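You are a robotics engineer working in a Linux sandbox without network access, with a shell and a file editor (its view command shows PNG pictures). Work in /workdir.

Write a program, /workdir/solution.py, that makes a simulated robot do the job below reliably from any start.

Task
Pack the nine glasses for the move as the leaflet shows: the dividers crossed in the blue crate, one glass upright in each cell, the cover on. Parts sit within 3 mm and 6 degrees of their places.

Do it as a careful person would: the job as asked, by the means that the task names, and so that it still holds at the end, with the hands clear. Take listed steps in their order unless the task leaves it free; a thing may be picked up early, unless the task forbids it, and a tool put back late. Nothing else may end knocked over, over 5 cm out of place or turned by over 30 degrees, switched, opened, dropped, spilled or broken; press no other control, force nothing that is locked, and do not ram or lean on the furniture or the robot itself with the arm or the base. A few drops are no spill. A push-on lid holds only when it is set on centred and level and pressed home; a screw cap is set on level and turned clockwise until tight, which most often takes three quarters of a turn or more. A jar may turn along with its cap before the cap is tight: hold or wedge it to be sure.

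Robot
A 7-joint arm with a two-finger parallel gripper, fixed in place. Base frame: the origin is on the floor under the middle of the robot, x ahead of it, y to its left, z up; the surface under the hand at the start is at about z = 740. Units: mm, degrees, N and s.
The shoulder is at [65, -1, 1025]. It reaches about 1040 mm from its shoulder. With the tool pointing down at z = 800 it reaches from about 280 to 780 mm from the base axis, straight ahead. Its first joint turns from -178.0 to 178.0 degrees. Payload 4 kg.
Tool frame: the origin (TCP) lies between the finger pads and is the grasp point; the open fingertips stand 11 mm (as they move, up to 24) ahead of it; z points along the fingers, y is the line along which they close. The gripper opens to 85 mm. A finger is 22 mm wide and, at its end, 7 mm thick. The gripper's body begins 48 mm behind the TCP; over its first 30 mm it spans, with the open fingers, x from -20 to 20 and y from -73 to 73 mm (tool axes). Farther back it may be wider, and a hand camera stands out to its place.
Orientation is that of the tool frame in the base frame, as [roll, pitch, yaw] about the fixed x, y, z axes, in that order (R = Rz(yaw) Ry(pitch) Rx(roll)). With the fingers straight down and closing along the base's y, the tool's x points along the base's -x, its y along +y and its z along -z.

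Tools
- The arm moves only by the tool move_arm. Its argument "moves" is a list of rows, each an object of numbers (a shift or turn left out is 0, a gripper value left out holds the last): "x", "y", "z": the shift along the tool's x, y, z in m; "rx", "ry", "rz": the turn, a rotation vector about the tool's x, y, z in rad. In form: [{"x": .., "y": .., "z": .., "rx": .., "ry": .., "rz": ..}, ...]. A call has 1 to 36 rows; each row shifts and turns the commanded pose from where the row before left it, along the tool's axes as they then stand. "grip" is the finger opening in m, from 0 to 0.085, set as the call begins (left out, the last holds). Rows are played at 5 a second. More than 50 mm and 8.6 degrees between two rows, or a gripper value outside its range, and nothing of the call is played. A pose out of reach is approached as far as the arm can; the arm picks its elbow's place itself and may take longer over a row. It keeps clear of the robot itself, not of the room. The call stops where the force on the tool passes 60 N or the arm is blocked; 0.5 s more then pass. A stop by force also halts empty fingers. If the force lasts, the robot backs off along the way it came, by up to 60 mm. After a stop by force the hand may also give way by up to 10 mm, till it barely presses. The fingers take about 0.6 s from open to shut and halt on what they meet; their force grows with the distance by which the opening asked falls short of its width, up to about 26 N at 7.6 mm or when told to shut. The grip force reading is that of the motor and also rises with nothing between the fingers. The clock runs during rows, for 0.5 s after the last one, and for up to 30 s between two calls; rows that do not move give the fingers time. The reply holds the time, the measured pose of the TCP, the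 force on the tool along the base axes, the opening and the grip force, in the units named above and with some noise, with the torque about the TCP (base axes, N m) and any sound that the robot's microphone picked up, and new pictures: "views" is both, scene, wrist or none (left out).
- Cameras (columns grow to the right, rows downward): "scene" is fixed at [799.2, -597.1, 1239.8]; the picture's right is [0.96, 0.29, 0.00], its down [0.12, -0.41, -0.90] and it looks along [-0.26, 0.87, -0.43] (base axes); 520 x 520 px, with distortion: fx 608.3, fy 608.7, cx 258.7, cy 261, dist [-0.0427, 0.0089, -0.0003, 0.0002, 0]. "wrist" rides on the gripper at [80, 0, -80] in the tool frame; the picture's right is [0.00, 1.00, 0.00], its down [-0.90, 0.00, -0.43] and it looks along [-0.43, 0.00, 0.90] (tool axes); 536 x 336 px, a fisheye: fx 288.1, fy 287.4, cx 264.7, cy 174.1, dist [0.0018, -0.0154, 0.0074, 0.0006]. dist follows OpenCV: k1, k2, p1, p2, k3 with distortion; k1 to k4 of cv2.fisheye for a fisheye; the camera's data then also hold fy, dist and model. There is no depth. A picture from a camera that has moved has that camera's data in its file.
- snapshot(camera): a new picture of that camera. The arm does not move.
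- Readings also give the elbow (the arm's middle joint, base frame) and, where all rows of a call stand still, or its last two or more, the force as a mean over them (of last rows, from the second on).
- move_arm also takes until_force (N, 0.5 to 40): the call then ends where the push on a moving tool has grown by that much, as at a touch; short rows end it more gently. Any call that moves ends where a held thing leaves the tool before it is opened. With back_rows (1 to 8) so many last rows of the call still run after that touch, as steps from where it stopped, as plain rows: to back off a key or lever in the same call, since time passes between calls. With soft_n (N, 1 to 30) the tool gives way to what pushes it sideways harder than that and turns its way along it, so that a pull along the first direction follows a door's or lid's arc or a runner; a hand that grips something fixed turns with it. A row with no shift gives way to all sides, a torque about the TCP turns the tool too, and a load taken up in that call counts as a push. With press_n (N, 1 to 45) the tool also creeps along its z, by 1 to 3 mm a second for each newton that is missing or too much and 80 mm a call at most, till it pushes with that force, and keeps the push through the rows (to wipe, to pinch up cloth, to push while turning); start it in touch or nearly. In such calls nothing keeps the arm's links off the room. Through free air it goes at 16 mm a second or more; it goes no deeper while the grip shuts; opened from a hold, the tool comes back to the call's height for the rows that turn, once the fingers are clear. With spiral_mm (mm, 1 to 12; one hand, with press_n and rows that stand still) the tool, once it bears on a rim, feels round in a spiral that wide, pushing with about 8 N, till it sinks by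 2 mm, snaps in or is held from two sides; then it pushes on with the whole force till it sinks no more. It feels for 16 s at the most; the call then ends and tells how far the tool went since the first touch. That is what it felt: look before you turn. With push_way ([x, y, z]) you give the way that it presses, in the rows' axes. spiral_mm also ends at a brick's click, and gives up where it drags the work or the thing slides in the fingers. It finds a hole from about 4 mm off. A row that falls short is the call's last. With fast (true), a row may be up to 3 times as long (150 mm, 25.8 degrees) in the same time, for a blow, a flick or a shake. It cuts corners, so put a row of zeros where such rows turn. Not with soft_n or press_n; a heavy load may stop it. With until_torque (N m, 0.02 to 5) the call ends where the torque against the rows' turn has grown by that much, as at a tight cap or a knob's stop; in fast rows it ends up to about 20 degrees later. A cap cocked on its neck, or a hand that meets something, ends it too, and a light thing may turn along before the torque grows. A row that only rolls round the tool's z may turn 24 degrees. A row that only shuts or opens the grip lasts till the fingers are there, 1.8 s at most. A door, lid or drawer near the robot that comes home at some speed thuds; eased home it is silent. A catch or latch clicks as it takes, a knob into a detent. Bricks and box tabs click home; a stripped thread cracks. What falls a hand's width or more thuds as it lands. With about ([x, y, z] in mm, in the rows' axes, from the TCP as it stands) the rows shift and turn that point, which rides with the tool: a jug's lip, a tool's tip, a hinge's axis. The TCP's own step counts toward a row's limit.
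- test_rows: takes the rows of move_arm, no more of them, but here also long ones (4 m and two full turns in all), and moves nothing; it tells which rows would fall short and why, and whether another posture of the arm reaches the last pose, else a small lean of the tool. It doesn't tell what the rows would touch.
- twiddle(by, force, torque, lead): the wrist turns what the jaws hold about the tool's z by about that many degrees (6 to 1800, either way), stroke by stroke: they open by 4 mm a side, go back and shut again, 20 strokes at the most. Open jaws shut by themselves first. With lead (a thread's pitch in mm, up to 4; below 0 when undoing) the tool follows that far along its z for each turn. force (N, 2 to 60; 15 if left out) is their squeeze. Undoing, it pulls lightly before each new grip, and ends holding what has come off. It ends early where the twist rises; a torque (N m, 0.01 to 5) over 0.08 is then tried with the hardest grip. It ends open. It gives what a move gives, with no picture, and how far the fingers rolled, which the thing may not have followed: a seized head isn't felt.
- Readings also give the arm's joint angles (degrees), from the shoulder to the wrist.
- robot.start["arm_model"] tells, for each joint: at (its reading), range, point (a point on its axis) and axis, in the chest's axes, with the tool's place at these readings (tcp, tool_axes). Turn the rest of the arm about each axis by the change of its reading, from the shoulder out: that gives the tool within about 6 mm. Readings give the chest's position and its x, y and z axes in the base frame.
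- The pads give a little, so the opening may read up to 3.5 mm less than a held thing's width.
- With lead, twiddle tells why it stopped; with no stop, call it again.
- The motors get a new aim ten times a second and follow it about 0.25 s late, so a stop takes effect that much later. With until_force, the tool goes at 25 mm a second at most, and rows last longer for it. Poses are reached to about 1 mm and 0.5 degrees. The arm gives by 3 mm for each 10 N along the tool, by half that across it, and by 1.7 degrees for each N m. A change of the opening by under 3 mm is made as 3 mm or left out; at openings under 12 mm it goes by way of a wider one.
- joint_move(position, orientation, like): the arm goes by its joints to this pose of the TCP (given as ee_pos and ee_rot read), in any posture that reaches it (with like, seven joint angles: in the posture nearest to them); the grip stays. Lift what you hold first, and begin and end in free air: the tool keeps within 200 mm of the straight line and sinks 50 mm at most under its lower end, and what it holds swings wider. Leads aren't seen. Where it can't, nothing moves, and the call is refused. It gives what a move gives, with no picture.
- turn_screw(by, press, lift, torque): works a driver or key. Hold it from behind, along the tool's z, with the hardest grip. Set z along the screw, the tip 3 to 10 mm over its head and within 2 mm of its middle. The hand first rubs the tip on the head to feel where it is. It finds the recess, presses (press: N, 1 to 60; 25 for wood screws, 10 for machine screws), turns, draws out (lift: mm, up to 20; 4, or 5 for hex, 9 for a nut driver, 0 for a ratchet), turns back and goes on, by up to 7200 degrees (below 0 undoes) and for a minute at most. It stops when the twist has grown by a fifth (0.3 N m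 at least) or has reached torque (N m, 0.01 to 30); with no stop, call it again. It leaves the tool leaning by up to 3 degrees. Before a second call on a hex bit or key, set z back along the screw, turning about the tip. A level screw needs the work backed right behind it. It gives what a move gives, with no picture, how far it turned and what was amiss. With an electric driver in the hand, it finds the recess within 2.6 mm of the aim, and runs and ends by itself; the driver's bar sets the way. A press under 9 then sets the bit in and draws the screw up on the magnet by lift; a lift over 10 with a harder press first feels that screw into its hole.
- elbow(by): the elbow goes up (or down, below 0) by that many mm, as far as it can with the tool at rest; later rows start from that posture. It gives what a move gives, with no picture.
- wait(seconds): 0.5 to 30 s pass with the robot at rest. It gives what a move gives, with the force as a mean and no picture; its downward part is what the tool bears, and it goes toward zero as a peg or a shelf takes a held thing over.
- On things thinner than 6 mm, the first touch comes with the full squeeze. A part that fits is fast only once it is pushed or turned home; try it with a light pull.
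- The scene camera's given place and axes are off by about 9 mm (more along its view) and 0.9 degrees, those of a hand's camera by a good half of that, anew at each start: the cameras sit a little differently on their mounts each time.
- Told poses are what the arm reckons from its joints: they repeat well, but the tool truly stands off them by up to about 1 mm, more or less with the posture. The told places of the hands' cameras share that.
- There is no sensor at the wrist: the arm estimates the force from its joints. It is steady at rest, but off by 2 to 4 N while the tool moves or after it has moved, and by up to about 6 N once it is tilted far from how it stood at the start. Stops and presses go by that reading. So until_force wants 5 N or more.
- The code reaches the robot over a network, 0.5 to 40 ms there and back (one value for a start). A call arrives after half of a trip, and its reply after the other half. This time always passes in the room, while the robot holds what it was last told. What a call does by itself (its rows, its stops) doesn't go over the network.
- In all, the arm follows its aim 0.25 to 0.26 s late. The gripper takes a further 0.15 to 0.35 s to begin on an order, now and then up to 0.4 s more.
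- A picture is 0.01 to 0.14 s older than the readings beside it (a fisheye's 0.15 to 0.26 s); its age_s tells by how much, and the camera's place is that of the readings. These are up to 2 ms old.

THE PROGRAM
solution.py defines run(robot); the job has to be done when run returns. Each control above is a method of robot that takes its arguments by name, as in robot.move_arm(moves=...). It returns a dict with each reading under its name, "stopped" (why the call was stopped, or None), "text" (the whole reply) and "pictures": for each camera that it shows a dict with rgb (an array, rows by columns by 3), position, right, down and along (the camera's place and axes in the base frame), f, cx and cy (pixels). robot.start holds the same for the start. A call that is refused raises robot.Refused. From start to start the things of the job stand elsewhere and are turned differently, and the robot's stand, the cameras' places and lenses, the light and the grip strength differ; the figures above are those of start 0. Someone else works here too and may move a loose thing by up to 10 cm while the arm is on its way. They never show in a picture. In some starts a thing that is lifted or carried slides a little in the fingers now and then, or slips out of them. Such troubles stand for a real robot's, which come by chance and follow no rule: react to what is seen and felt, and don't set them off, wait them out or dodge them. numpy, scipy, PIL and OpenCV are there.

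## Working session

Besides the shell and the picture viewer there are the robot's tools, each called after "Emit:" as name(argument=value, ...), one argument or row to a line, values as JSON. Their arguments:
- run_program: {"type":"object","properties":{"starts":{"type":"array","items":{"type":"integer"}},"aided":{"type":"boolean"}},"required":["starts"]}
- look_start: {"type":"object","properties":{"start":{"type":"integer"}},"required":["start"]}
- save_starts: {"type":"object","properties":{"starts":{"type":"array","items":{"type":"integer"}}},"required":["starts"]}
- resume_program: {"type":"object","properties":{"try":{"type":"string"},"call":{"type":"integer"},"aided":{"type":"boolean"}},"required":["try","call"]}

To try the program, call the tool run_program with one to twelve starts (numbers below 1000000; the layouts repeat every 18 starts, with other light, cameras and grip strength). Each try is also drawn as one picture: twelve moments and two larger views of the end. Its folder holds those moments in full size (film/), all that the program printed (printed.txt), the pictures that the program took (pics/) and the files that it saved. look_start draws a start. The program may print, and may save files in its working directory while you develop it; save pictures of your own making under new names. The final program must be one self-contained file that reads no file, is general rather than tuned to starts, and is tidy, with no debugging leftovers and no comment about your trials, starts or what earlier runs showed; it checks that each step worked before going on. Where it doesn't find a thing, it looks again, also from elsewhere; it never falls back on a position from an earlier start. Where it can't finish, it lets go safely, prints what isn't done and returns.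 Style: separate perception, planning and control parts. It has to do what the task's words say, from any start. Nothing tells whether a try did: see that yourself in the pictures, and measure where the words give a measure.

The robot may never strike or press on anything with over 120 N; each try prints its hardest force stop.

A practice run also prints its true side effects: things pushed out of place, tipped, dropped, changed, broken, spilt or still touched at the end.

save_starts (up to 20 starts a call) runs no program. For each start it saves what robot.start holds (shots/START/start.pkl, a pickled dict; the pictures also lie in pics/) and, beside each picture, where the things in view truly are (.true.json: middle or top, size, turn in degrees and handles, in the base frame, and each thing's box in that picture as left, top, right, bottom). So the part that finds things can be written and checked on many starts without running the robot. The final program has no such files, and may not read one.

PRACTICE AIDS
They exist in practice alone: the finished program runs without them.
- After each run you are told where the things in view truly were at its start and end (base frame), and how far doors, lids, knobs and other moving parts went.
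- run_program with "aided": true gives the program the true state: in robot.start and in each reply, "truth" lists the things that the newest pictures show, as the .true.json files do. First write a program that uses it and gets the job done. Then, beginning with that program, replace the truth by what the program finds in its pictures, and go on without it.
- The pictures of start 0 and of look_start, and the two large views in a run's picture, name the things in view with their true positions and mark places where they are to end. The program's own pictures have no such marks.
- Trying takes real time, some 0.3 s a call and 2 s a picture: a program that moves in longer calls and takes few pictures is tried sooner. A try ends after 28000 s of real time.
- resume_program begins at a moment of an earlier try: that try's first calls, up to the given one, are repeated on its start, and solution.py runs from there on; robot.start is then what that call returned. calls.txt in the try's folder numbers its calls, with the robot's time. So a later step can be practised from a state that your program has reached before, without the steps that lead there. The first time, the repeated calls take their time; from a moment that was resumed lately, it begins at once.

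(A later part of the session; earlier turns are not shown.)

```bash
cd /workdir/dev; for p in head consts geom shapes camera crate dividers; do echo "#### $p"; cat parts/$p.py; done
```

```text
#### head
"""Packs nine glasses into a crate: two pairs of crossed dividers, one glass to each cell, then the cover."""

from contextlib import suppress
from functools import partial
from itertools import product

import cv2
import numpy as np
from scipy import ndimage
from scipy.optimize import least_squares
from scipy.spatial.transform import Rotation
#### consts

# Sizes of the kit, in mm.
TABLE_GUESS = 740.0
BOARD_THICKNESS = 12.0
RIM_HEIGHT, RIM_HALF, BASE_HALF = 52.4, 90.85, 93.0
LEDGE_DEPTH, LEDGE_HALF = 20.7, 99.75
FLOOR_DEPTH = 47.4
CELL_PITCH, GLASS_PITCH = 59.0, 59.3
DIVIDER_LENGTH, DIVIDER_HEIGHT, DIVIDER_THICKNESS, DIVIDER_CUT = 173.0, 50.0, 4.0, 4.0
GLASS_LIP, GLASS_RADIUS, GLASS_FOOT, GLASS_HEIGHT = 24.7, 24.4, 22.8, 77.5
COVER_HALF, COVER_HEIGHT, COVER_SEAT = 96.6, 56.0, 37.6
KNOB_RADIUS, KNOB_STEM, KNOB_HEIGHT = 18.45, 15.2, 28.0

# The room round the crate, in mm along its axes (x towards the rack), and what stands in it.
BENCH_LOW, BENCH_HIGH = np.array([-575.0, -600.0]), np.array([700.0, 280.0])
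STAGE_MIDDLE, STAGE_HALF = np.array([-260.0, 0.0]), np.array([60.0, 100.0])
CLEAR_HEIGHT = 44.0

# How far the parts are lifted, and how far over their seats they are lined up.
DIVIDER_RISE, DIVIDER_HOVER = CLEAR_HEIGHT + RIM_HEIGHT, DIVIDER_HEIGHT + 8
GLASS_HOVER = CLEAR_HEIGHT + FLOOR_DEPTH
COVER_HOVER = CLEAR_HEIGHT + COVER_HEIGHT - COVER_SEAT

# The leans of the fingers that a grasp may have, and the turns at which they fit between packed glasses.
TILTS, DIAGONALS = (0, 6, 12, 18), (45, 135, 225, 315)

# Finger openings for going round each part.
DIVIDER_OPENING, GLASS_OPENING, END_OPENING, KNOB_OPENING = 18.0, 66.0, 85.0, 62.0

# Views of the crate for calibration (turn, distance, tilt, offset to the side), and spots to look down on.
CALIBRATION_VIEWS = [(120, 200, 25, 0), (60, 200, 0, 0), (0, 260, 25, 90), (0, 260, 25, -90), (-60, 200, 0, 0),
                     (-120, 200, 25, 0)]
RACK_SPOTS = [(130, -45), (250, -45)]
BENCH_SPOTS = [(260, -90), (200, 90), (0, -110), (-200, 90), (-260, -110), (-420, 90), (-460, -100)]
#### geom
# --------------------------------------------------------------------------------------
# Geometry
# --------------------------------------------------------------------------------------

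UP = np.array([0.0, 0.0, 1.0])


def wrap(angle, period=360.0):
    return (angle + period / 2) % period - period / 2


def angle_of(vector):
    return np.degrees(np.arctan2(vector[1], vector[0]))


def unit(vector):
    return vector / np.linalg.norm(vector, axis=-1, keepdims=True)


def direction(angle):
    return turn_z(angle)[:, 0]


def turn_z(angle):
    c, s = np.cos(np.radians(angle)), np.sin(np.radians(angle))
    return np.array([[c, -s, 0], [s, c, 0], [0, 0, 1.0]])


def turn_by(degrees):
    return Rotation.from_rotvec(np.radians(degrees)).as_matrix()


class Pose:
    """A rigid placement: axes R and origin p."""

    def __init__(self, R, p):
        self.R, self.p = np.array(R, float), np.array(p, float)

    def __matmul__(self, other):
        return Pose(self.R @ other.R, self.R @ other.p + self.p)

    def __call__(self, points):
        return np.asarray(points, float) @ self.R.T + self.p

    def inverse(self):
        return Pose(self.R.T, -self.R.T @ self.p)

    def shifted(self, shift):
        return Pose(self.R, self.p + shift)

    def raised(self, rise):
        return self.shifted(rise * UP)

    def at_height(self, z):
        return self.raised(z - self.p[2])

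    def backed(self, distance):
        """For a tool pose: drawn back along the fingers."""
        return self.shifted(-distance * self.R[:, 2])

    def nudged(self, change):
        """Shifted by change[:3] along, and turned by change[3:] about, its own axes."""
        return self @ Pose(turn_by(change[3:]), change[:3])

    @property
    def angle(self):
        return np.degrees(Rotation.from_matrix(self.R).magnitude())

    @property
    def yaw(self):
        return angle_of(self.R[:, 0])

    @property
    def heading(self):
        """For a tool pose: the side on which the hand's camera stands."""
        return angle_of([self.R[0, 0] - self.R[1, 1], self.R[1, 0] + self.R[0, 1]])

    @property
    def lean(self):
        """For a tool pose: the turn that takes the fingers from straight down to where they point."""
        return Rotation.from_matrix(self.R @ tool_pose(self.p, self.heading).R.T).as_rotvec(degrees=True)


def level(point, yaw=0.0):
    return Pose(turn_z(yaw), point)


def tool_pose(point, heading, tilt=0.0):
    """The tool pointing down, its fingers leaning towards the heading by tilt."""
    return Pose(turn_z(heading) @ np.diag([1.0, -1.0, -1.0]) @ turn_by([0, tilt, 0]), point)
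#### shapes
# --------------------------------------------------------------------------------------
# Shapes of the parts and of the hand
# --------------------------------------------------------------------------------------

class Solid:
    """A convex body given as a stack of rings, whose outline can be looked for in pictures."""

    def __init__(self, rings, spacing, seams=True):
        rings = np.array(rings, float)
        self.corners = rings.reshape(-1, 3)
        self.middle = self.corners.mean(axis=0)
        after = np.roll(rings, -1, axis=1)
        sides = unit(np.cross(after[:-1] - rings[:-1], rings[1:] - rings[:-1]))
        sides *= np.sign(np.sum(sides * (rings[:-1] - self.middle), axis=-1, keepdims=True))
        cap = np.broadcast_to(unit(rings[-1].mean(axis=0) - rings[0].mean(axis=0)), sides[:1].shape)
        faces = np.concatenate([-cap, sides, cap])
        edges = [(rings, after, faces[:-1], faces[1:])]
        if seams:
            edges.append((rings[:-1], rings[1:], sides, np.roll(sides, 1, axis=1)))
        samples = []
        for group in edges:
            for a, b, left, right in zip(*(part.reshape(-1, 3) for part in group)):
                length = np.linalg.norm(b - a)
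                count = max(1, int(round(length / spacing)))
                samples += [(a + (b - a) * (k + 0.5) / count, (b - a) / length, left, right) for k in range(count)]
        self.points, self.tangents, self.left, self.right = np.array(samples).transpose(1, 0, 2)

    def outline(self, eye):
        """Points of the outline as seen from eye, with their tangents and outward directions."""
        sight = unit(self.points - eye)
        on = np.sum(sight * self.left, axis=1) * np.sum(sight * self.right, axis=1) < 0
        on &= np.abs(np.sum(sight * self.tangents, axis=1)) < 0.95
        outward = unit(np.cross(self.tangents[on], sight[on]))
        outward *= np.sign(np.sum(outward * (self.points[on] - self.middle), axis=1, keepdims=True))
        return self.points[on], self.tangents[on], outward


def rectangle(x, y, z):
    return [(x, y, z), (-x, y, z), (-x, -y, z), (x, -y, z)]


def square(half, z):
    return rectangle(half, half, z)


def circle(radius, z, count=48):
    angles = np.linspace(0, 2 * np.pi, count, endpoint=False)
    return np.column_stack([radius * np.cos(angles), radius * np.sin(angles), np.full(count, float(z))])


def divider_face(y):
    x, z, cut = DIVIDER_LENGTH / 2, DIVIDER_HEIGHT / 2, DIVIDER_CUT
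    half = [(x - cut, -z), (x, cut - z), (x, z - cut), (x - cut, z)]
    return [(side * a, y, side * b) for side in (1, -1) for a, b in half]


CRATE = Solid([square(BASE_HALF, -RIM_HEIGHT), square(LEDGE_HALF, -LEDGE_DEPTH - 6),
               square(LEDGE_HALF, -LEDGE_DEPTH), square(RIM_HALF, 0)], 4.0, seams=False)
DIVIDER = Solid([divider_face(-DIVIDER_THICKNESS / 2), divider_face(DIVIDER_THICKNESS / 2)], 1.3)
DIVIDER_TOP = Solid([rectangle(DIVIDER_LENGTH / 2 - 2, DIVIDER_THICKNESS / 2, DIVIDER_HEIGHT / 2 - depth)
                     for depth in (2.3, 2)], 1.3, seams=False)
GLASS = Solid([circle(GLASS_FOOT, -GLASS_HEIGHT / 2), circle(GLASS_RADIUS, GLASS_HEIGHT / 2)], 2.5)
GLASS_RIM = Solid([circle(GLASS_LIP, GLASS_HEIGHT / 2 - 0.3), circle(GLASS_LIP, GLASS_HEIGHT / 2)], 2.5, seams=False)
COVER = Solid([square(COVER_HALF, -COVER_HEIGHT), square(COVER_HALF, 0)], 4.0)
KNOB = Solid([circle(KNOB_STEM, 0), circle(KNOB_RADIUS, KNOB_HEIGHT - 8), circle(KNOB_RADIUS, KNOB_HEIGHT - 3.4),
              circle(KNOB_STEM, KNOB_HEIGHT)], 2.5, seams=False)


def fingertip(opening):
    """How far the fingertips stand ahead of the tool's origin."""
    return np.sqrt(57.15 ** 2 - (opening / 2 - 5.1) ** 2) - 32.3


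def hand_boxes(opening):
    """The hand as boxes (low corner, high corner) in the tool's frame; the fingers come first."""
    half, tip = opening / 2, fingertip(opening)
    right = np.array([[(-11, half, tip - 37), (11, half + 7, tip)],
                      [(-13.5, half, tip - 50), (13.5, half + 16, tip - 32)],
                      [(-19.5, half, tip - 62), (19.5, half + 24, tip - 41)],
                      [(-19.5, half / 2, -50), (19.5, half + 31, tip - 52)]])
    left = np.where([False, True, False], -right[:, ::-1], right)
    body = [[(-20, -half - 31, -80), (20, half + 31, -48)], [(-46, -46, -310), (46, 46, -80)],
            [(-65, -20, -105), (-20, 20, -55)], [(40, -20, -110), (100, 20, -66)],
            [(40, -48, -165), (92, 48, -130)]]
    return np.concatenate([right, left, body])
#### camera
# --------------------------------------------------------------------------------------
# Perception: pictures and the fitting of outlines
# --------------------------------------------------------------------------------------

def told_pose(picture):
    axes = np.column_stack([picture["right"], picture["down"], picture["along"]])
    return Pose(Rotation.from_matrix(axes).as_matrix(), picture["position"])


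class View:
    """One picture, split into colour channels, with the camera and the hand as they stood.

    seat is the camera's told place on the tool; mount is how far it truly sits off that place.
    """

    def __init__(self, picture, seat, opening, mount):
        self.told = told_pose(picture)
        self.fisheye = picture["model"] == "fisheye"
        self.focal = np.array([picture["f"], picture["fy"]])
        self.centre = np.array([picture["cx"], picture["cy"]])
        self.dist = np.array(picture["dist"])
        self.tool, self.opening = self.told @ seat.inverse(), opening
        self.camera = self.told.nudged(mount) if self.fisheye else self.told
        red, green, blue = balanced(picture["rgb"]).transpose(2, 0, 1)
        self.light = (red + green + blue) / 3
        self.green = green - (red + blue) / 2
        self.blue = blue - red
        self.brown = red - blue
        self.size = np.array(red.shape[::-1])

    def share(self, channel, blur=1.0):
        """A colour channel as a share of the brightness."""
        return cv2.GaussianBlur(getattr(self, channel), (0, 0), blur) / (cv2.GaussianBlur(self.light, (0, 0), blur) + 15)

    def project(self, points):
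        q = (np.asarray(points) - self.camera.p) @ self.camera.R
        r = np.hypot(q[..., 0], q[..., 1]) + 1e-9
        return q[..., :2] * (self.bend(np.arctan2(r, q[..., 2])) / r)[..., None] * self.focal + self.centre

    def bend(self, angle):
        """Distance from the picture's centre, in focal lengths, of a ray at this angle to the axis."""
        k = self.dist
        if self.fisheye:
            s = np.minimum(angle, 1.4) ** 2
            return angle * (1 + s * (k[0] + s * (k[1] + s * (k[2] + s * k[3]))))
        r = np.tan(np.minimum(angle, 1.0))
        return r * (1 + r * r * (k[0] + r * r * k[1]))

    def rays(self, pixels):
        q = (np.asarray(pixels, float) - self.centre) / self.focal
        r = np.hypot(q[..., 0], q[..., 1]) + 1e-9
        angles = np.linspace(0, 1.4 if self.fisheye else 0.9, 600)
        angle = np.interp(r, self.bend(angles), angles)
        local = np.concatenate([q * (np.sin(angle) / r)[..., None], np.cos(angle)[..., None]], axis=-1)
        return local @ self.camera.R.T

    def on_level(self, pixels, z):
        """Where the rays through these pixels meet the height z."""
        rays = self.rays(pixels)
        return self.camera.p + rays * ((z - self.camera.p[2]) / np.minimum(rays[..., 2:], -1e-3))

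    def inside(self, pixels, margin=3):
        return np.all((pixels >= margin) & (pixels <= self.size - 1 - margin), axis=-1)

    def hidden(self, points, margin=1.0):
        """Which of these points the fingers hide."""
        to_tool = self.tool.inverse()
        eye = to_tool(self.camera.p)
        sight = to_tool(points) - eye
        sight = np.where(np.abs(sight) < 1e-6, 1e-6, sight)
        hit = np.zeros(sight.shape[:-1], bool)
        for low, high in hand_boxes(self.opening)[:9]:
            a, b = (low - margin - eye) / sight, (high + margin - eye) / sight
            near, far = np.minimum(a, b).max(axis=-1), np.maximum(a, b).min(axis=-1)
            hit |= (near < far) & (near > 0) & (near < 1)
        return hit

    def sees(self, points):
        return self.inside(self.project(points)) & ~self.hidden(points)

    def read(self, image, points):
        """An image's values at points that lie beyond the hand; not a number where they are out of sight."""
        coarse = np.mgrid[2:self.size[0]:4, 2:self.size[1]:4].T
        blocked = self.hidden(self.camera.p + 400 * self.rays(coarse), 2.0)
        pixels = self.project(points)
        seen = self.inside(pixels) & (sample(blocked.astype(np.float32), (pixels - 2) / 4) == 0)
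        return np.where(seen, sample(image, pixels), np.nan)


def balanced(rgb):
    """The picture with its grey surfaces made neutral and its exposure evened out a little."""
    rgb = np.asarray(rgb, np.float32)
    pixels = cv2.blur(rgb, (3, 3))[::3, ::3].reshape(-1, 3)
    pixels = pixels[(pixels.min(axis=1) > 20) & (pixels.max(axis=1) < 245)]
    casts, cast = np.log(pixels / pixels[:, 1:2]), np.zeros(3, np.float32)
    for tolerance in (0.25, 0.15, 0.1, 0.1):
        grey = casts[np.abs(casts - cast).max(axis=1) < tolerance]
        if len(grey) > 200:
            cast = np.median(grey, axis=0)
    return rgb * np.exp(-cast)


def sample(image, pixels):
    return ndimage.map_coordinates(image, [pixels[..., 1], pixels[..., 0]], order=1, mode="nearest")


def grid(frame, half_x, half_y, step):
    """Points on the frame's plane, in rows along its x axis."""
    x, y = np.meshgrid(np.arange(-half_x, half_x + 0.1, step), np.arange(-half_y, half_y + 0.1, step))
    return frame(np.stack([x, y, 0 * x], axis=-1))


def agreed(layers, least=2):
    """The lowest value that the views give for each point, or zero if too few of them see it."""
    layers = np.array(layers)
    seen = np.isfinite(layers)
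    return np.where(seen.sum(axis=0) >= least, np.where(seen, layers, np.inf).min(axis=0), 0).astype(np.float32)


# For each channel: the least fall across a part's outline that counts as an edge, per pixel.
LEAST_FALL = {"blue": 4.0, "brown": 4.0, "green": 1.3, "light": 2.5}


class Edges:
    """The places in one view where the outline of a part was found near where it was expected."""

    def __init__(self, view, solid, channel, pose, reach):
        points, tangents, outward = solid.outline(pose.inverse()(view.camera.p))
        seen = view.sees(pose(points))
        points, tangents, outward = points[seen], tangents[seen], outward[seen]
        pixels = view.project(pose(points))
        along = unit(view.project(pose(points + 0.1 * tangents)) - pixels)
        across = along[:, ::-1] * [1, -1]
        across *= np.sign(np.sum(across * (view.project(pose(points + 0.1 * outward)) - pixels), axis=1, keepdims=True))
        steps = np.arange(-reach - 3, reach + 3.01, 0.5)
        lines = pixels[:, None] + steps[:, None] * across[:, None]
        profile = sum(sample(getattr(view, channel), lines + side * along[:, None]) for side in (-1, 0, 1)) / 3
        fall = -2 * ndimage.gaussian_filter1d(profile, 1.8, axis=1, order=1, mode="nearest")
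        if channel == "light":
            fall = np.abs(fall)
        peaks = (fall >= np.roll(fall, 1, axis=1)) & (fall > np.roll(fall, -1, axis=1)) & (np.abs(steps) <= reach)
        peaks &= (fall > LEAST_FALL[channel]) & view.inside(lines, 2)
        if channel in ("blue", "brown"):
            peaks &= np.roll(profile, 4, axis=1) > 2 * LEAST_FALL[channel]
            peaks &= np.roll(profile, -5, axis=1) < 0.5 * np.roll(profile, 4, axis=1)
        found = peaks.any(axis=1)
        best = np.argmax(peaks * fall * np.exp(-0.5 * (steps / reach) ** 2), axis=1)[found]
        before, at, after = (fall[found][np.arange(len(best)), best + k] for k in (-1, 0, 1))
        offset = steps[best] + 0.25 * (before - after) / (before - 2 * at + after - 1e-9)
        self.view, self.expected = view, len(points)
        self.points, self.across = points[found], across[found]
        self.pixels = pixels[found] + offset[:, None] * self.across

    def misses(self, pose):
        return np.sum((self.view.project(pose(self.points)) - self.pixels) * self.across, axis=1)


class Fit:
    """Moves a part from a guess until its outline lies on the edges in the views.

    slack tells how far the guess may be off, along and about the part's own axes (mm, degrees; 0 fixes it).
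    match is the share of the visible outline that ends on an edge, for the piece in view that fits worst.
    """

    def __init__(self, views, parts, guess, slack, reaches=(8, 4, 2)):
        slack = np.asarray(slack, float)
        free = np.eye(6)[slack > 0] * slack

        def errors(values):
            pose = guess.nudged(values @ free)
            misses = np.concatenate([edge.misses(pose) for edge in edges]) / scale
            return np.r_[np.sign(misses) * np.sqrt(np.log1p(misses ** 2)) * scale, values]

        values, self.pose = np.zeros(len(free)), guess
        for reach in reaches:
            edges = [Edges(view, solid, channel, self.pose, reach) for view in views for solid, channel in parts]
            scale = max(1.0, reach / 4)
            values = least_squares(errors, values, max_nfev=12, x_scale="jac").x
            self.pose = guess.nudged(values @ free)
        self.edges = edges
        counts = [(np.sum(np.exp(-0.5 * edge.misses(self.pose) ** 2)), edge.expected) for edge in edges]
        counts = np.reshape(counts, (len(views), len(parts), 2)).sum(axis=0)
        self.match = min((hits / expected for hits, expected in counts if expected >= 15), default=0.0)
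#### crate
# --------------------------------------------------------------------------------------
# Perception: the crate, which also serves to calibrate the hand's camera
# --------------------------------------------------------------------------------------

def patches(mask, least):
    """The pixels of each connected patch of a mask, the largest first."""
    count, labels, stats, _ = cv2.connectedComponentsWithStats(mask.astype(np.uint8))
    order = [k for k in 1 + np.argsort(-stats[1:, cv2.CC_STAT_AREA]) if stats[k, cv2.CC_STAT_AREA] >= least]
    return [np.argwhere(labels == k)[:, ::-1] for k in order]


def over_crate(points, crate):
    return np.abs(crate.inverse()(points)[..., :2]).max(axis=-1) < RIM_HALF


def spot_crate(view, rim):
    """Roughly where the largest blue thing in a view stands."""
    blue = patches(view.share("blue") > 0.4, 400)
    return view.on_level(blue[0], rim - 20).mean(axis=0) + 20 * UP if blue else None


def find_crate(view, rim):
    """The middle of the crate's rim and its turn, in a view from above."""
    for pixels in patches(view.share("blue") > 0.3, 2000)[:2]:
        middle, sides, angle = cv2.minAreaRect(view.on_level(pixels, rim - 10)[:, :2].astype(np.float32))
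        if 160 < min(sides) and max(sides) < 240:
            fit = Fit([view], [(CRATE, "blue")], level([*middle, rim], angle), (20, 20, 15, 0, 0, 10), (14, 8, 4, 2))
            if fit.match > 0.5:
                return fit.pose
    return None


def calibrate(views, crate):
    """The camera's true seat on the hand and the crate's pose, from views of it all round."""
    slack = np.array([6, 6, 6, 0.6, 0.6, 0.6, 30, 30, 5, 10])

    def place(values):
        values = values * slack
        for view in views:
            view.camera = view.told.nudged(values[:6])
        return values[:6], crate @ level(values[6:9], values[9])

    def errors(values):
        pose = place(values)[1]
        misses = np.concatenate([edge.misses(pose) for edge in edges]) / scale
        return np.r_[np.sign(misses) * np.sqrt(np.log1p(misses ** 2)) * scale, values]

    values = np.zeros(len(slack))
    for reach in (22, 12, 6, 3, 2):
        pose = place(values)[1]
        edges = [Edges(view, CRATE, "blue", pose, reach) for view in views]
        scale = max(0.5, reach / 4)
        values = least_squares(errors, values, max_nfev=15, x_scale="jac").x
    mount, pose = place(values)
    matches = [np.sum(np.abs(edge.misses(pose)) < 1.0) / max(edge.expected, 20) for edge in edges]
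    return mount, pose, np.array(matches)


def refit_crate(views, crate, least=0.3):
    """The crate, which has a little play in its stops, as it stands in new views."""
    fit = Fit(views, [(CRATE, "blue")], crate, (1.5, 1.5, 0, 0, 0, 0.5), (5, 2))
    return fit.pose if fit.match > least else None
#### dividers
# --------------------------------------------------------------------------------------
# Perception: the dividers
# --------------------------------------------------------------------------------------

def find_dividers(views, crate):
    """The dividers that stand on edge beside the crate, square to it."""
    top = crate.p[2] - RIM_HEIGHT + DIVIDER_HEIGHT
    found = []
    for yaw in (crate.yaw, crate.yaw + 90):
        points = grid(level(crate.p, yaw).at_height(top), 400, 400, 1.0)
        brown = agreed([view.read(view.brown, points) for view in views])
        strip, end = cv2.blur(brown, (int(DIVIDER_LENGTH), 3)), cv2.blur(brown, (20, 3))
        beside = np.maximum(np.roll(strip, 6, axis=0), np.roll(strip, -6, axis=0))
        beyond = np.maximum(np.roll(end, 100, axis=1), np.roll(end, -100, axis=1))
        score = strip - np.maximum(beside, beyond)
        while score.max() > 12:
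            row, column = np.unravel_index(score.argmax(), score.shape)
            found.append((score.max(), level(points[row, column], yaw).raised(-DIVIDER_HEIGHT / 2)))
            score[max(row - 12, 0):row + 13, max(column - 150, 0):column + 151] = 0
    best = max((score for score, _ in found), default=0)
    return [pose for score, pose in found if score > 0.45 * best and not over_crate(pose.p, crate)]


def slots_up(views, divider):
    """Whether the top edge of a divider is notched at the places of its slots."""
    along = np.arange(-75.0, 75.1, 0.5)
    points = divider.raised(DIVIDER_HEIGHT / 2)(np.outer(along, [1, 0, 0]))
    edge = agreed([view.read(view.brown, points) for view in views], least=1)
    dips = [edge[np.abs(along - slot) < 6].min() for slot in (-CELL_PITCH / 2, CELL_PITCH / 2)]
    return bool(np.mean(dips) < 0.65 * np.median(edge))


def fit_divider(views, guess):
    """Fits a divider whose height is known."""
    return Fit(views, [(DIVIDER, "brown")], guess, (3, 2, 0, 0, 0, 1.5), (12, 5, 2))


def fit_divider_top(views, guess):
    """Fits the top edge of a divider, with its height and slope, to views from two sides."""
    return Fit(views, [(DIVIDER_TOP, "brown")], guess, (0, 2, 4, 0, 3, 2), (8, 4, 2))
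```

```bash
cd /workdir/dev; for p in glasses cover plan control; do echo "#### $p"; cat parts/$p.py; done
```

```text
#### glasses
# --------------------------------------------------------------------------------------
# Perception: the glasses
# --------------------------------------------------------------------------------------

def lying_pose(point, angle):
    """A glass on its side with its mouth towards the angle; its x axis points up."""
    taper = np.degrees((GLASS_RADIUS - GLASS_FOOT) / GLASS_HEIGHT)
    axes = np.column_stack([UP, np.cross(direction(angle), UP), direction(angle)])
    return Pose(axes @ turn_by([0, taper, 0]), point)


def stands(glass):
    return abs(glass.R[2, 2]) > 0.7


def fit_glass(views, guess, board, slack, reaches, trust=0.0):
    """Fits a glass that rests on the board or on the table.

    Its taper tells which way a lying one points; the guess is overruled only by a match that is better by trust.
    """
    if stands(guess):
        guesses, rise, free = [guess], GLASS_HEIGHT / 2, (slack, slack, 0, 0, 0, 0)
    else:
        guesses = [lying_pose(guess.p, angle_of(guess.R[:, 2]) + turn) for turn in (0, 180)]
        rise, free = (GLASS_RADIUS + GLASS_FOOT) / 2, (0, slack, slack, slack, 0, 0)
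    fits = [Fit(views, [(GLASS, "green")], pose.at_height(floor + rise), free, reaches)
            for pose in guesses for floor in (board, board - BOARD_THICKNESS)]
    return max(fits, key=lambda fit: fit.match + trust * (fit.pose.R[:, 2] @ guess.R[:, 2] > 0))


def glass_mask(view):
    """Where a view shows green glass, with the highlights on it filled in."""
    green = (view.share("green") > 0.075).astype(np.uint8)
    closed = cv2.morphologyEx(green, cv2.MORPH_CLOSE, np.ones((5, 5), np.uint8))
    return ndimage.binary_fill_holes(closed).astype(np.float32)


def find_glasses(views, crate):
    """The glasses outside the crate, standing or lying, from the space that is green in all views."""
    board, step = crate.p[2] - RIM_HEIGHT, 3.0
    points = grid(crate.at_height(board), 690, 300, step)
    outside = ~over_crate(points, crate)
    masks = [(view, glass_mask(view)) for view in views]
    low, middle, high = (outside * agreed([view.read(mask, points + rise * UP) for view, mask in masks], least)
                         for rise, least in ((18, 2), (40, 2), (62, 1)))
    x, y = np.meshgrid(*[np.arange(-15, 16) * step] * 2)
    shapes = [(np.minimum(low, np.minimum(middle, high)), np.hypot(x, y) < 23, None)]
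    for angle in range(0, 180, 10):
        c, s, _ = direction(angle)
        shapes.append((low, (np.abs(x * c + y * s) < 39) & (np.abs(y * c - x * s) < 24), crate.yaw + angle))
    scores = np.array([cv2.filter2D(image, -1, shape / shape.sum()) for image, shape, _ in shapes])
    scores[0] += 0.2 * (scores[0] > 0.6)
    fits = []
    while scores.max() > 0.7 and len(fits) < 40:
        kind, row, column = np.unravel_index(scores.argmax(), scores.shape)
        point, angle = points[row, column], shapes[kind][2]
        fit = fit_glass(views, level(point) if angle is None else lying_pose(point, angle), board, 8, (6, 3, 2))
        fits.append(fit)
        if fit.match > 0.7:
            scores[:, np.linalg.norm((points - fit.pose.p)[..., :2], axis=-1) < 42] = 0
        near = np.linalg.norm(points - point, axis=-1) < 12
        scores[slice(1) if angle is None else slice(1, None), near] = 0
    found = []
    for fit in sorted(fits, key=lambda fit: -fit.match):
        if fit.match > 0.5 and all(np.linalg.norm(fit.pose.p - other.p) > 42 for other in found):
            found.append(fit.pose)
    return found


def fit_rim(views, guess):
    """Fits the rim of a glass that stands in a cell."""
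    return Fit(views, [(GLASS_RIM, "green")], guess, (3, 3, 0, 0, 0, 0), (8, 4, 2))


def stray_glass(view, glasses, around):
    """Whether there is green near a point that none of the known glasses accounts for."""
    known = np.zeros(view.size[::-1], np.uint8)
    for glass in glasses:
        outline = np.clip(view.project(glass(GLASS.corners * 1.2)), -2000, 2000)
        cv2.fillConvexPoly(known, cv2.convexHull(outline.astype(np.int32)), 1)
    pixels = np.argwhere((view.share("green") > 0.11) & (known == 0))[:, ::-1]
    return np.sum(np.linalg.norm(view.on_level(pixels, around[2]) - around, axis=1) < 100) > 300


def fit_resting_glass(views, guess):
    """Fits a glass that rests at a known height between the fingers."""
    if stands(guess):
        return Fit(views, [(GLASS, "green"), (GLASS_RIM, "green")], guess, (3, 3, 0, 0, 0, 0), (12, 5, 2))
    return Fit(views, [(GLASS, "green")], guess, (0, 3, 3, 2, 0, 0), (12, 5, 2))


def fit_held_glass(views, guess):
    """Fits a glass between pads that close along its y axis; it counts as slid only if that fits clearly better."""
    parts = [(GLASS, "green"), (GLASS_RIM, "green")]
    still = Fit(views, parts, guess, (1, 0, 1, 0, 1, 0), (3, 2))
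    slid = Fit(views, parts, guess, (3, 0, 3, 0, 4, 0), (12, 5, 2))
    return slid if slid.match > still.match + 0.08 else still
#### cover
# --------------------------------------------------------------------------------------
# Perception: the cover
# --------------------------------------------------------------------------------------

def fit_cover(views, guess, slack, reaches):
    return Fit(views, [(COVER, "light"), (KNOB, "blue")], guess, slack, reaches)


def find_cover(views, crate):
    """The middle of the cover's top face and its turn, starting from its blue knob."""
    board, step = crate.p[2] - RIM_HEIGHT, 3.0
    masks = [(view.share("blue") > 0.25).astype(np.float32) for view in views]
    radius = np.hypot(*np.meshgrid(*[np.arange(-15, 16) * step] * 2))
    knob, around = radius < KNOB_RADIUS - 2, (radius > KNOB_RADIUS + 12) & (radius < 45)
    spots = []
    for rise in (0, 17, 34, 51):
        points = grid(crate.at_height(board + COVER_HEIGHT + KNOB_HEIGHT - 4 + rise), 690, 400, step)
        blue = agreed([view.read(mask, points) for view, mask in zip(views, masks)])
        score = cv2.filter2D(blue, -1, knob / knob.sum() - 2 * around / around.sum())
        spots.append((score.max(), points.reshape(-1, 3)[score.argmax()] + (4 - KNOB_HEIGHT) * UP))
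    for score, point in sorted(spots, key=lambda spot: -spot[0]):
        if score > 0.5:
            near = sorted(views, key=lambda view: np.linalg.norm(view.project(point) - view.centre))[:2]
            fit = max((fit_cover(near, level(point, yaw), (8, 8, 8, 3, 3, 8), (10, 5, 2)) for yaw in range(0, 90, 10)),
                      key=lambda fit: fit.match)
            if fit.match > 0.5:
                return fit.pose
    return None


def fit_held_cover(views, guess):
    return Fit(views, [(COVER, "light")], guess, (3, 3, 3, 3, 3, 3), (14, 6, 2))
#### plan
# --------------------------------------------------------------------------------------
# Planning: the places of the parts, and grasps that the arm can reach with room to spare
# --------------------------------------------------------------------------------------

# The places in the crate's frame. Each divider's place tells whether its slots point up; the cells go row by row.
DIVIDER_SEATS = [(level([0, 0, DIVIDER_HEIGHT / 2 - FLOOR_DEPTH], yaw) @ level([0, side * CELL_PITCH / 2, 0]), yaw == 0)
                 for yaw in (0, -90) for side in (1, -1)]
GLASS_SEATS = [level([i * GLASS_PITCH, j * GLASS_PITCH, GLASS_HEIGHT / 2 - FLOOR_DEPTH])
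               for j in (1, 0, -1) for i in (-1, 0, 1)]
COVER_PLACE = level([0, 0, COVER_SEAT])


def lift(part, below, crate):
    """How far a part has to rise for its underside, so far below its origin, to clear everything."""
    return max(crate.p[2] + CLEAR_HEIGHT + below - part.p[2], 30)


def clearance(tool, opening, obstacles, crate):
    """The least room between the hand and the obstacle points or the ends of the bench."""
    boxes = hand_boxes(opening)
    local = tool.inverse()(obstacles)
    gaps = np.maximum(np.maximum(boxes[:, None, 0] - local, local - boxes[:, None, 1]), 0)
    corners = np.array([boxes[:, pick, [0, 1, 2]] for pick in np.ndindex(2, 2, 2)]).reshape(-1, 3)
    corners = (crate.inverse() @ tool)(corners)[:, :2]
    return min(np.linalg.norm(gaps, axis=-1).min(), (corners - BENCH_LOW).min(), (BENCH_HIGH - corners).min())


class Planner:
    """Chooses among tool poses by the arm's reach, the turn of its wrist and the room round the hand."""

    def __init__(self, start):
        model = start["arm_model"]
        joints = np.array(model["point"])
        self.shoulder = np.array(start["chest position"]) + [*joints[0, :2], joints[1, 2]]
        self.hand_length = np.linalg.norm(model["tcp"] - joints[5])
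        self.upper_arm, self.forearm = np.linalg.norm(joints[[3, 5]] - joints[[1, 3]], axis=1)

    def bearing(self, point):
        """Direction of a point as seen from the arm's first joint."""
        return angle_of(point - self.shoulder)

    def wrist_turn(self, tool):
        """How far the hand is turned from pointing its camera away from the robot."""
        return wrap(tool.heading - self.bearing(tool.p))

    def stretch(self, tool):
        return np.linalg.norm(tool.backed(self.hand_length).p - self.shoulder) / (self.upper_arm + self.forearm)

    def wrist_angles(self, tool):
        """The angles of the last three joints, from the hand back, with the elbow held up."""
        reach = tool.backed(self.hand_length).p - self.shoulder
        length = np.linalg.norm(reach)
        drop = np.arccos(np.clip((length ** 2 + self.forearm ** 2 - self.upper_arm ** 2) / (2 * length * self.forearm), -1, 1))
        forearm = tool_pose(reach, angle_of(reach), np.degrees(np.arccos(-reach[2] / length) - drop))
        return np.abs(Rotation.from_matrix(tool.R.T @ forearm.R).as_euler("ZYZ", degrees=True))

    def reachable(self, tool):
        roll, bend, twist = self.wrist_angles(tool)
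        wrist_free = abs(self.wrist_turn(tool)) < 152 and roll < 170 and bend > 15 and twist < 115
        return wrist_free and 0.37 < self.stretch(tool) < 0.95

    def outwards(self, point, angle, period):
        """Of the headings that differ from an angle by whole periods, the one that points most away from the robot."""
        return self.bearing(point) + wrap(angle - self.bearing(point), period)

    def viewpoint(self, target, distance, heading, tilt, seat):
        """The tool pose from which the hand's camera looks at a point, drawn in as far as the reach asks."""
        tool = tool_pose(np.zeros(3), heading, tilt)
        tool = tool.shifted(target - (tool @ seat)([0, 0, distance]))
        for _ in range(30):
            if self.stretch(tool) > 0.93:
                tool = tool.shifted(-10 * direction(self.bearing(tool.p)))
            elif self.stretch(tool) < 0.42:
                tool = tool.shifted(10 * direction(self.bearing(tool.p)))
        return tool

    def cost(self, tools, rise, opening=None, obstacles=None, crate=None):
        """How ill these poses suit the arm, if it also has to rise from them; infinite if they will not do."""
        if not all(self.reachable(tool) and self.reachable(tool.raised(rise)) for tool in tools):
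            return np.inf
        room = 20 if obstacles is None else min(clearance(tool, opening, obstacles, crate) for tool in tools)
        if room < 2:
            return np.inf
        return 25 * max(12 - room, 0) + max(self.wrist_angles(tool) @ [0.5, 0, 0.3] for tool in tools)

    @staticmethod
    def cheapest(options):
        cost, choice = min(options, key=lambda option: option[0], default=(np.inf, None))
        return choice if np.isfinite(cost) else None

    def turned_seat(self, crate, seat, held, turns, hover):
        """Of the turns of a part that fill its place equally well, the one that suits the wrist."""
        seats = [seat @ level(np.zeros(3), turn) for turn in turns]
        return self.cheapest((self.cost([crate @ seat @ held.inverse()], hover), seat) for seat in seats)

    def divider_grasp(self, divider, obstacles, crate):
        """By the top edge between the slots, as far towards one end as fits, so that the camera sees that end."""
        options = []
        for heading, tilt, depth in product((divider.yaw, divider.yaw + 180), TILTS, (8, -4)):
            offset = 12 - tilt / 3
            grasp = tool_pose(divider.p + offset * direction(heading), heading, tilt).raised(DIVIDER_HEIGHT / 2 - depth)
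            cost = self.cost([grasp], DIVIDER_RISE, DIVIDER_OPENING, obstacles, crate)
            options.append((cost + 8 * tilt + 200 * (depth < 0), grasp))
        return self.cheapest(options)

    def glass_grasp(self, glass, seat, obstacles, crate):
        """From above, just under the rim, with the fingers where the neighbours leave most room."""
        options = []
        for tilt in TILTS:
            grip = tool_pose([0, 0, GLASS_HEIGHT / 2 - 12 + tilt / 9], 0, tilt).backed(10)
            if self.turned_seat(crate, seat, grip.inverse(), DIAGONALS, GLASS_HOVER + 10) is not None:
                for turn in np.arange(0, 360, 7.5):
                    grasp = level(glass.p, crate.yaw + turn) @ grip
                    rise = lift(glass, GLASS_HEIGHT / 2, crate)
                    options.append((self.cost([grasp], rise, GLASS_OPENING, obstacles, crate) + 8 * tilt, grasp))
        return self.cheapest(options)

    def standing_up(self, glass, obstacles, crate):
        """For a glass that lies on the stage: a slanted grasp, and its upright pose after a quarter turn."""
        if np.any(np.abs(crate.inverse()(glass.p)[:2] - STAGE_MIDDLE) > STAGE_HALF + 20):
            return None
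        heading = angle_of(-glass.R[:, 2])
        grasp = tool_pose(glass([4, 0, 8]), heading, 48)
        upright = level(glass.p, heading).at_height(crate.p[2] - RIM_HEIGHT + GLASS_HEIGHT / 2)
        tools = [grasp, upright @ glass.inverse() @ grasp]
        tools += [tool.backed(60) for tool in tools]
        return (grasp, upright) if np.isfinite(self.cost(tools, 20, GLASS_OPENING, obstacles, crate)) else None

    def bringing_over(self, glass, obstacles, crate):
        """For a lying glass: a grasp across it or by its ends, its opening, and a pose to lay it on the stage."""
        height = crate.p[2] - RIM_HEIGHT + (GLASS_RADIUS + GLASS_FOOT) / 2
        places = []
        for shift in sorted(np.ndindex(3, 5), key=lambda k: abs(k[0] - 1) + abs(k[1] - 2)):
            spot = crate([*(STAGE_MIDDLE + STAGE_HALF * (np.array(shift) / [1, 2] - 1)), 0])
            if np.linalg.norm((obstacles - spot)[:, :2], axis=1).min() > 70:
                for turn in (0, 20, -20, 90, -90):
                    place = lying_pose(spot, crate.yaw + turn).at_height(height)
                    ready = self.standing_up(place, obstacles, crate) is not None
                    places.append((place, len(places) + abs(turn) + 400 * (not ready)))
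            if sum(extra < 400 for _, extra in places) >= 4:
                break
        options, rise = [], lift(glass, GLASS_RADIUS, crate)
        for turn, tilt in product((0, 90, 180, 270), TILTS):
            opening = END_OPENING if turn % 180 else GLASS_OPENING - 4
            grasp = tool_pose(glass.p, angle_of(glass.R[:, 2]) + turn, tilt).backed(10)
            if np.isfinite(self.cost([grasp], rise, opening, obstacles, crate)):
                for place, extra in places:
                    cost = self.cost([grasp, place @ glass.inverse() @ grasp], rise, opening, obstacles, crate)
                    options.append((cost + extra + 8 * tilt + 150 * bool(turn % 180), (grasp, opening, place)))
        return self.cheapest(options)

    def cover_grasp(self, cover, crate):
        """By the knob, with the fingers leaning outwards as far as the reach asks."""
        heading, rise = self.bearing(cover.p) - cover.yaw, lift(cover, COVER_HEIGHT, crate)
        for tilt in range(0, 50, 5):
            grasp = cover @ tool_pose([0, 0, KNOB_HEIGHT + min(tilt / 10, 2)], heading, tilt)
            if self.stretch(grasp.raised(rise)) < 0.93:
                return grasp
        return None
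#### control
# --------------------------------------------------------------------------------------
# Control: the arm
# --------------------------------------------------------------------------------------

class Setback(Exception):
    """A step did not go as planned; it may be tried again."""


class Arm:
    """Moves the tool to poses given in the base frame, and takes pictures."""

    def __init__(self, robot, planner):
        self.robot, self.planner = robot, planner
        self.note(robot.start)
        self.seat = self.pose.inverse() @ told_pose(robot.start["pictures"]["wrist"])
        self.mount = np.zeros(6)
        self.width = None

    def note(self, reply):
        self.pose = Pose(Rotation.from_euler("xyz", reply["ee_rot"], degrees=True).as_matrix(), reply["ee_pos"])
        self.opening = reply["opening"]
        self.last_joint = reply["joint angles"][-1]
        self.stopped = reply["stopped"]

    def rows(self, start, goal, step):
        """Rows from one pose to another; the hand turns the way that its last joint allows.

        With a part in it, the hand's lean turns along, so that the part stays level. Empty, it leans
        over by the shortest way, which keeps the wrist from straightening.
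        """
        planner = self.planner
        wound = planner.wrist_turn(start)
        if abs(wound) > 160:
            wound = self.last_joint + wrap(wound - self.last_joint)
        turn = planner.wrist_turn(goal) - wound + wrap(planner.bearing(goal.p) - planner.bearing(start.p))
        swing = 0 if self.width is None else turn
        lean = turn_z(-swing) @ goal.lean - start.lean
        count = int(max(np.linalg.norm(goal.p - start.p) / step, (abs(turn) + np.linalg.norm(lean)) / 7.5)) + 1
        weights = np.ones(count) if count < 3 else np.r_[0.5, np.ones(count - 1), 0.5]
        rows, last = [], start
        for s in np.cumsum(weights) / weights.sum():
            upright = tool_pose(start.p + s * (goal.p - start.p), start.heading + s * turn)
            pose = Pose(turn_by(turn_z(s * swing) @ (start.lean + s * lean)) @ upright.R, upright.p)
            change = last.inverse() @ pose
            values = np.r_[change.p / 1000, Rotation.from_matrix(change.R).as_rotvec()]
            rows.append(dict(zip(("x", "y", "z", "rx", "ry", "rz"), map(float, values))))
            last = pose
        return rows

    def play(self, goals, step, rest, **options):
        """Goes through the poses in straight lines; tells whether the move was stopped."""
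        rows, last = [], self.pose
        for goal in goals:
            rows += self.rows(last, goal, step)
            last = goal
        rows += [{"x": 0.0}] * rest
        for first in range(0, len(rows), 36):
            self.note(self.robot.move_arm(moves=rows[first:first + 36], **options))
            if self.stopped:
                break
        stopped = self.stopped
        if self.width is not None:
            if stopped:
                self.note(self.robot.wait(seconds=0.5))
            if self.opening < self.width - min(self.width / 2, 6):
                self.width = None
                raise Setback("the part slipped out of the fingers")
        return bool(stopped)

    def move(self, *goals, step=40.0, rest=2, **options):
        if self.play(goals, step, rest, **options):
            raise Setback("a move through free air was stopped")

    def touch(self, goal):
        """Goes slowly towards a pose; tells whether it met something."""
        return self.play([goal], 5.0, 0, until_force=8)

    def settle(self, goal, tolerance=0.3):
        """Goes to a pose nearby and trims away what the tool is still off it."""
        for _ in range(4):
            error = self.pose.inverse() @ goal
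            if np.linalg.norm(error.p) < tolerance and error.angle < tolerance:
                return
            self.move(goal, step=20.0)
        if np.linalg.norm(self.pose.p - goal.p) > 2:
            raise Setback("the arm cannot reach the pose")

    def travel(self, goal, height, opening=None):
        """Goes to a pose by way of a safe height."""
        if self.pose.p[2] < height - 5:
            self.move(self.pose.at_height(height), step=25.0, rest=0)
        way = [goal.at_height(height)] if goal.p[2] < height - 5 else []
        self.move(*way, goal, rest=3, **({} if opening is None else {"grip": opening / 1000}))

    def open(self, opening):
        self.width = None
        self.move(rest=1, grip=opening / 1000)
        self.move()

    def shut(self, width):
        """Shuts the fingers on a part of about this width."""
        self.open(0.0)
        if not -min(width / 2, 4) < self.opening - width < 3:
            raise Setback("the fingers did not close on the part")
        self.width = self.opening

    def view(self, camera="wrist"):
        return View(self.robot.snapshot(camera=camera)["pictures"][camera], self.seat, self.opening, self.mount)
```

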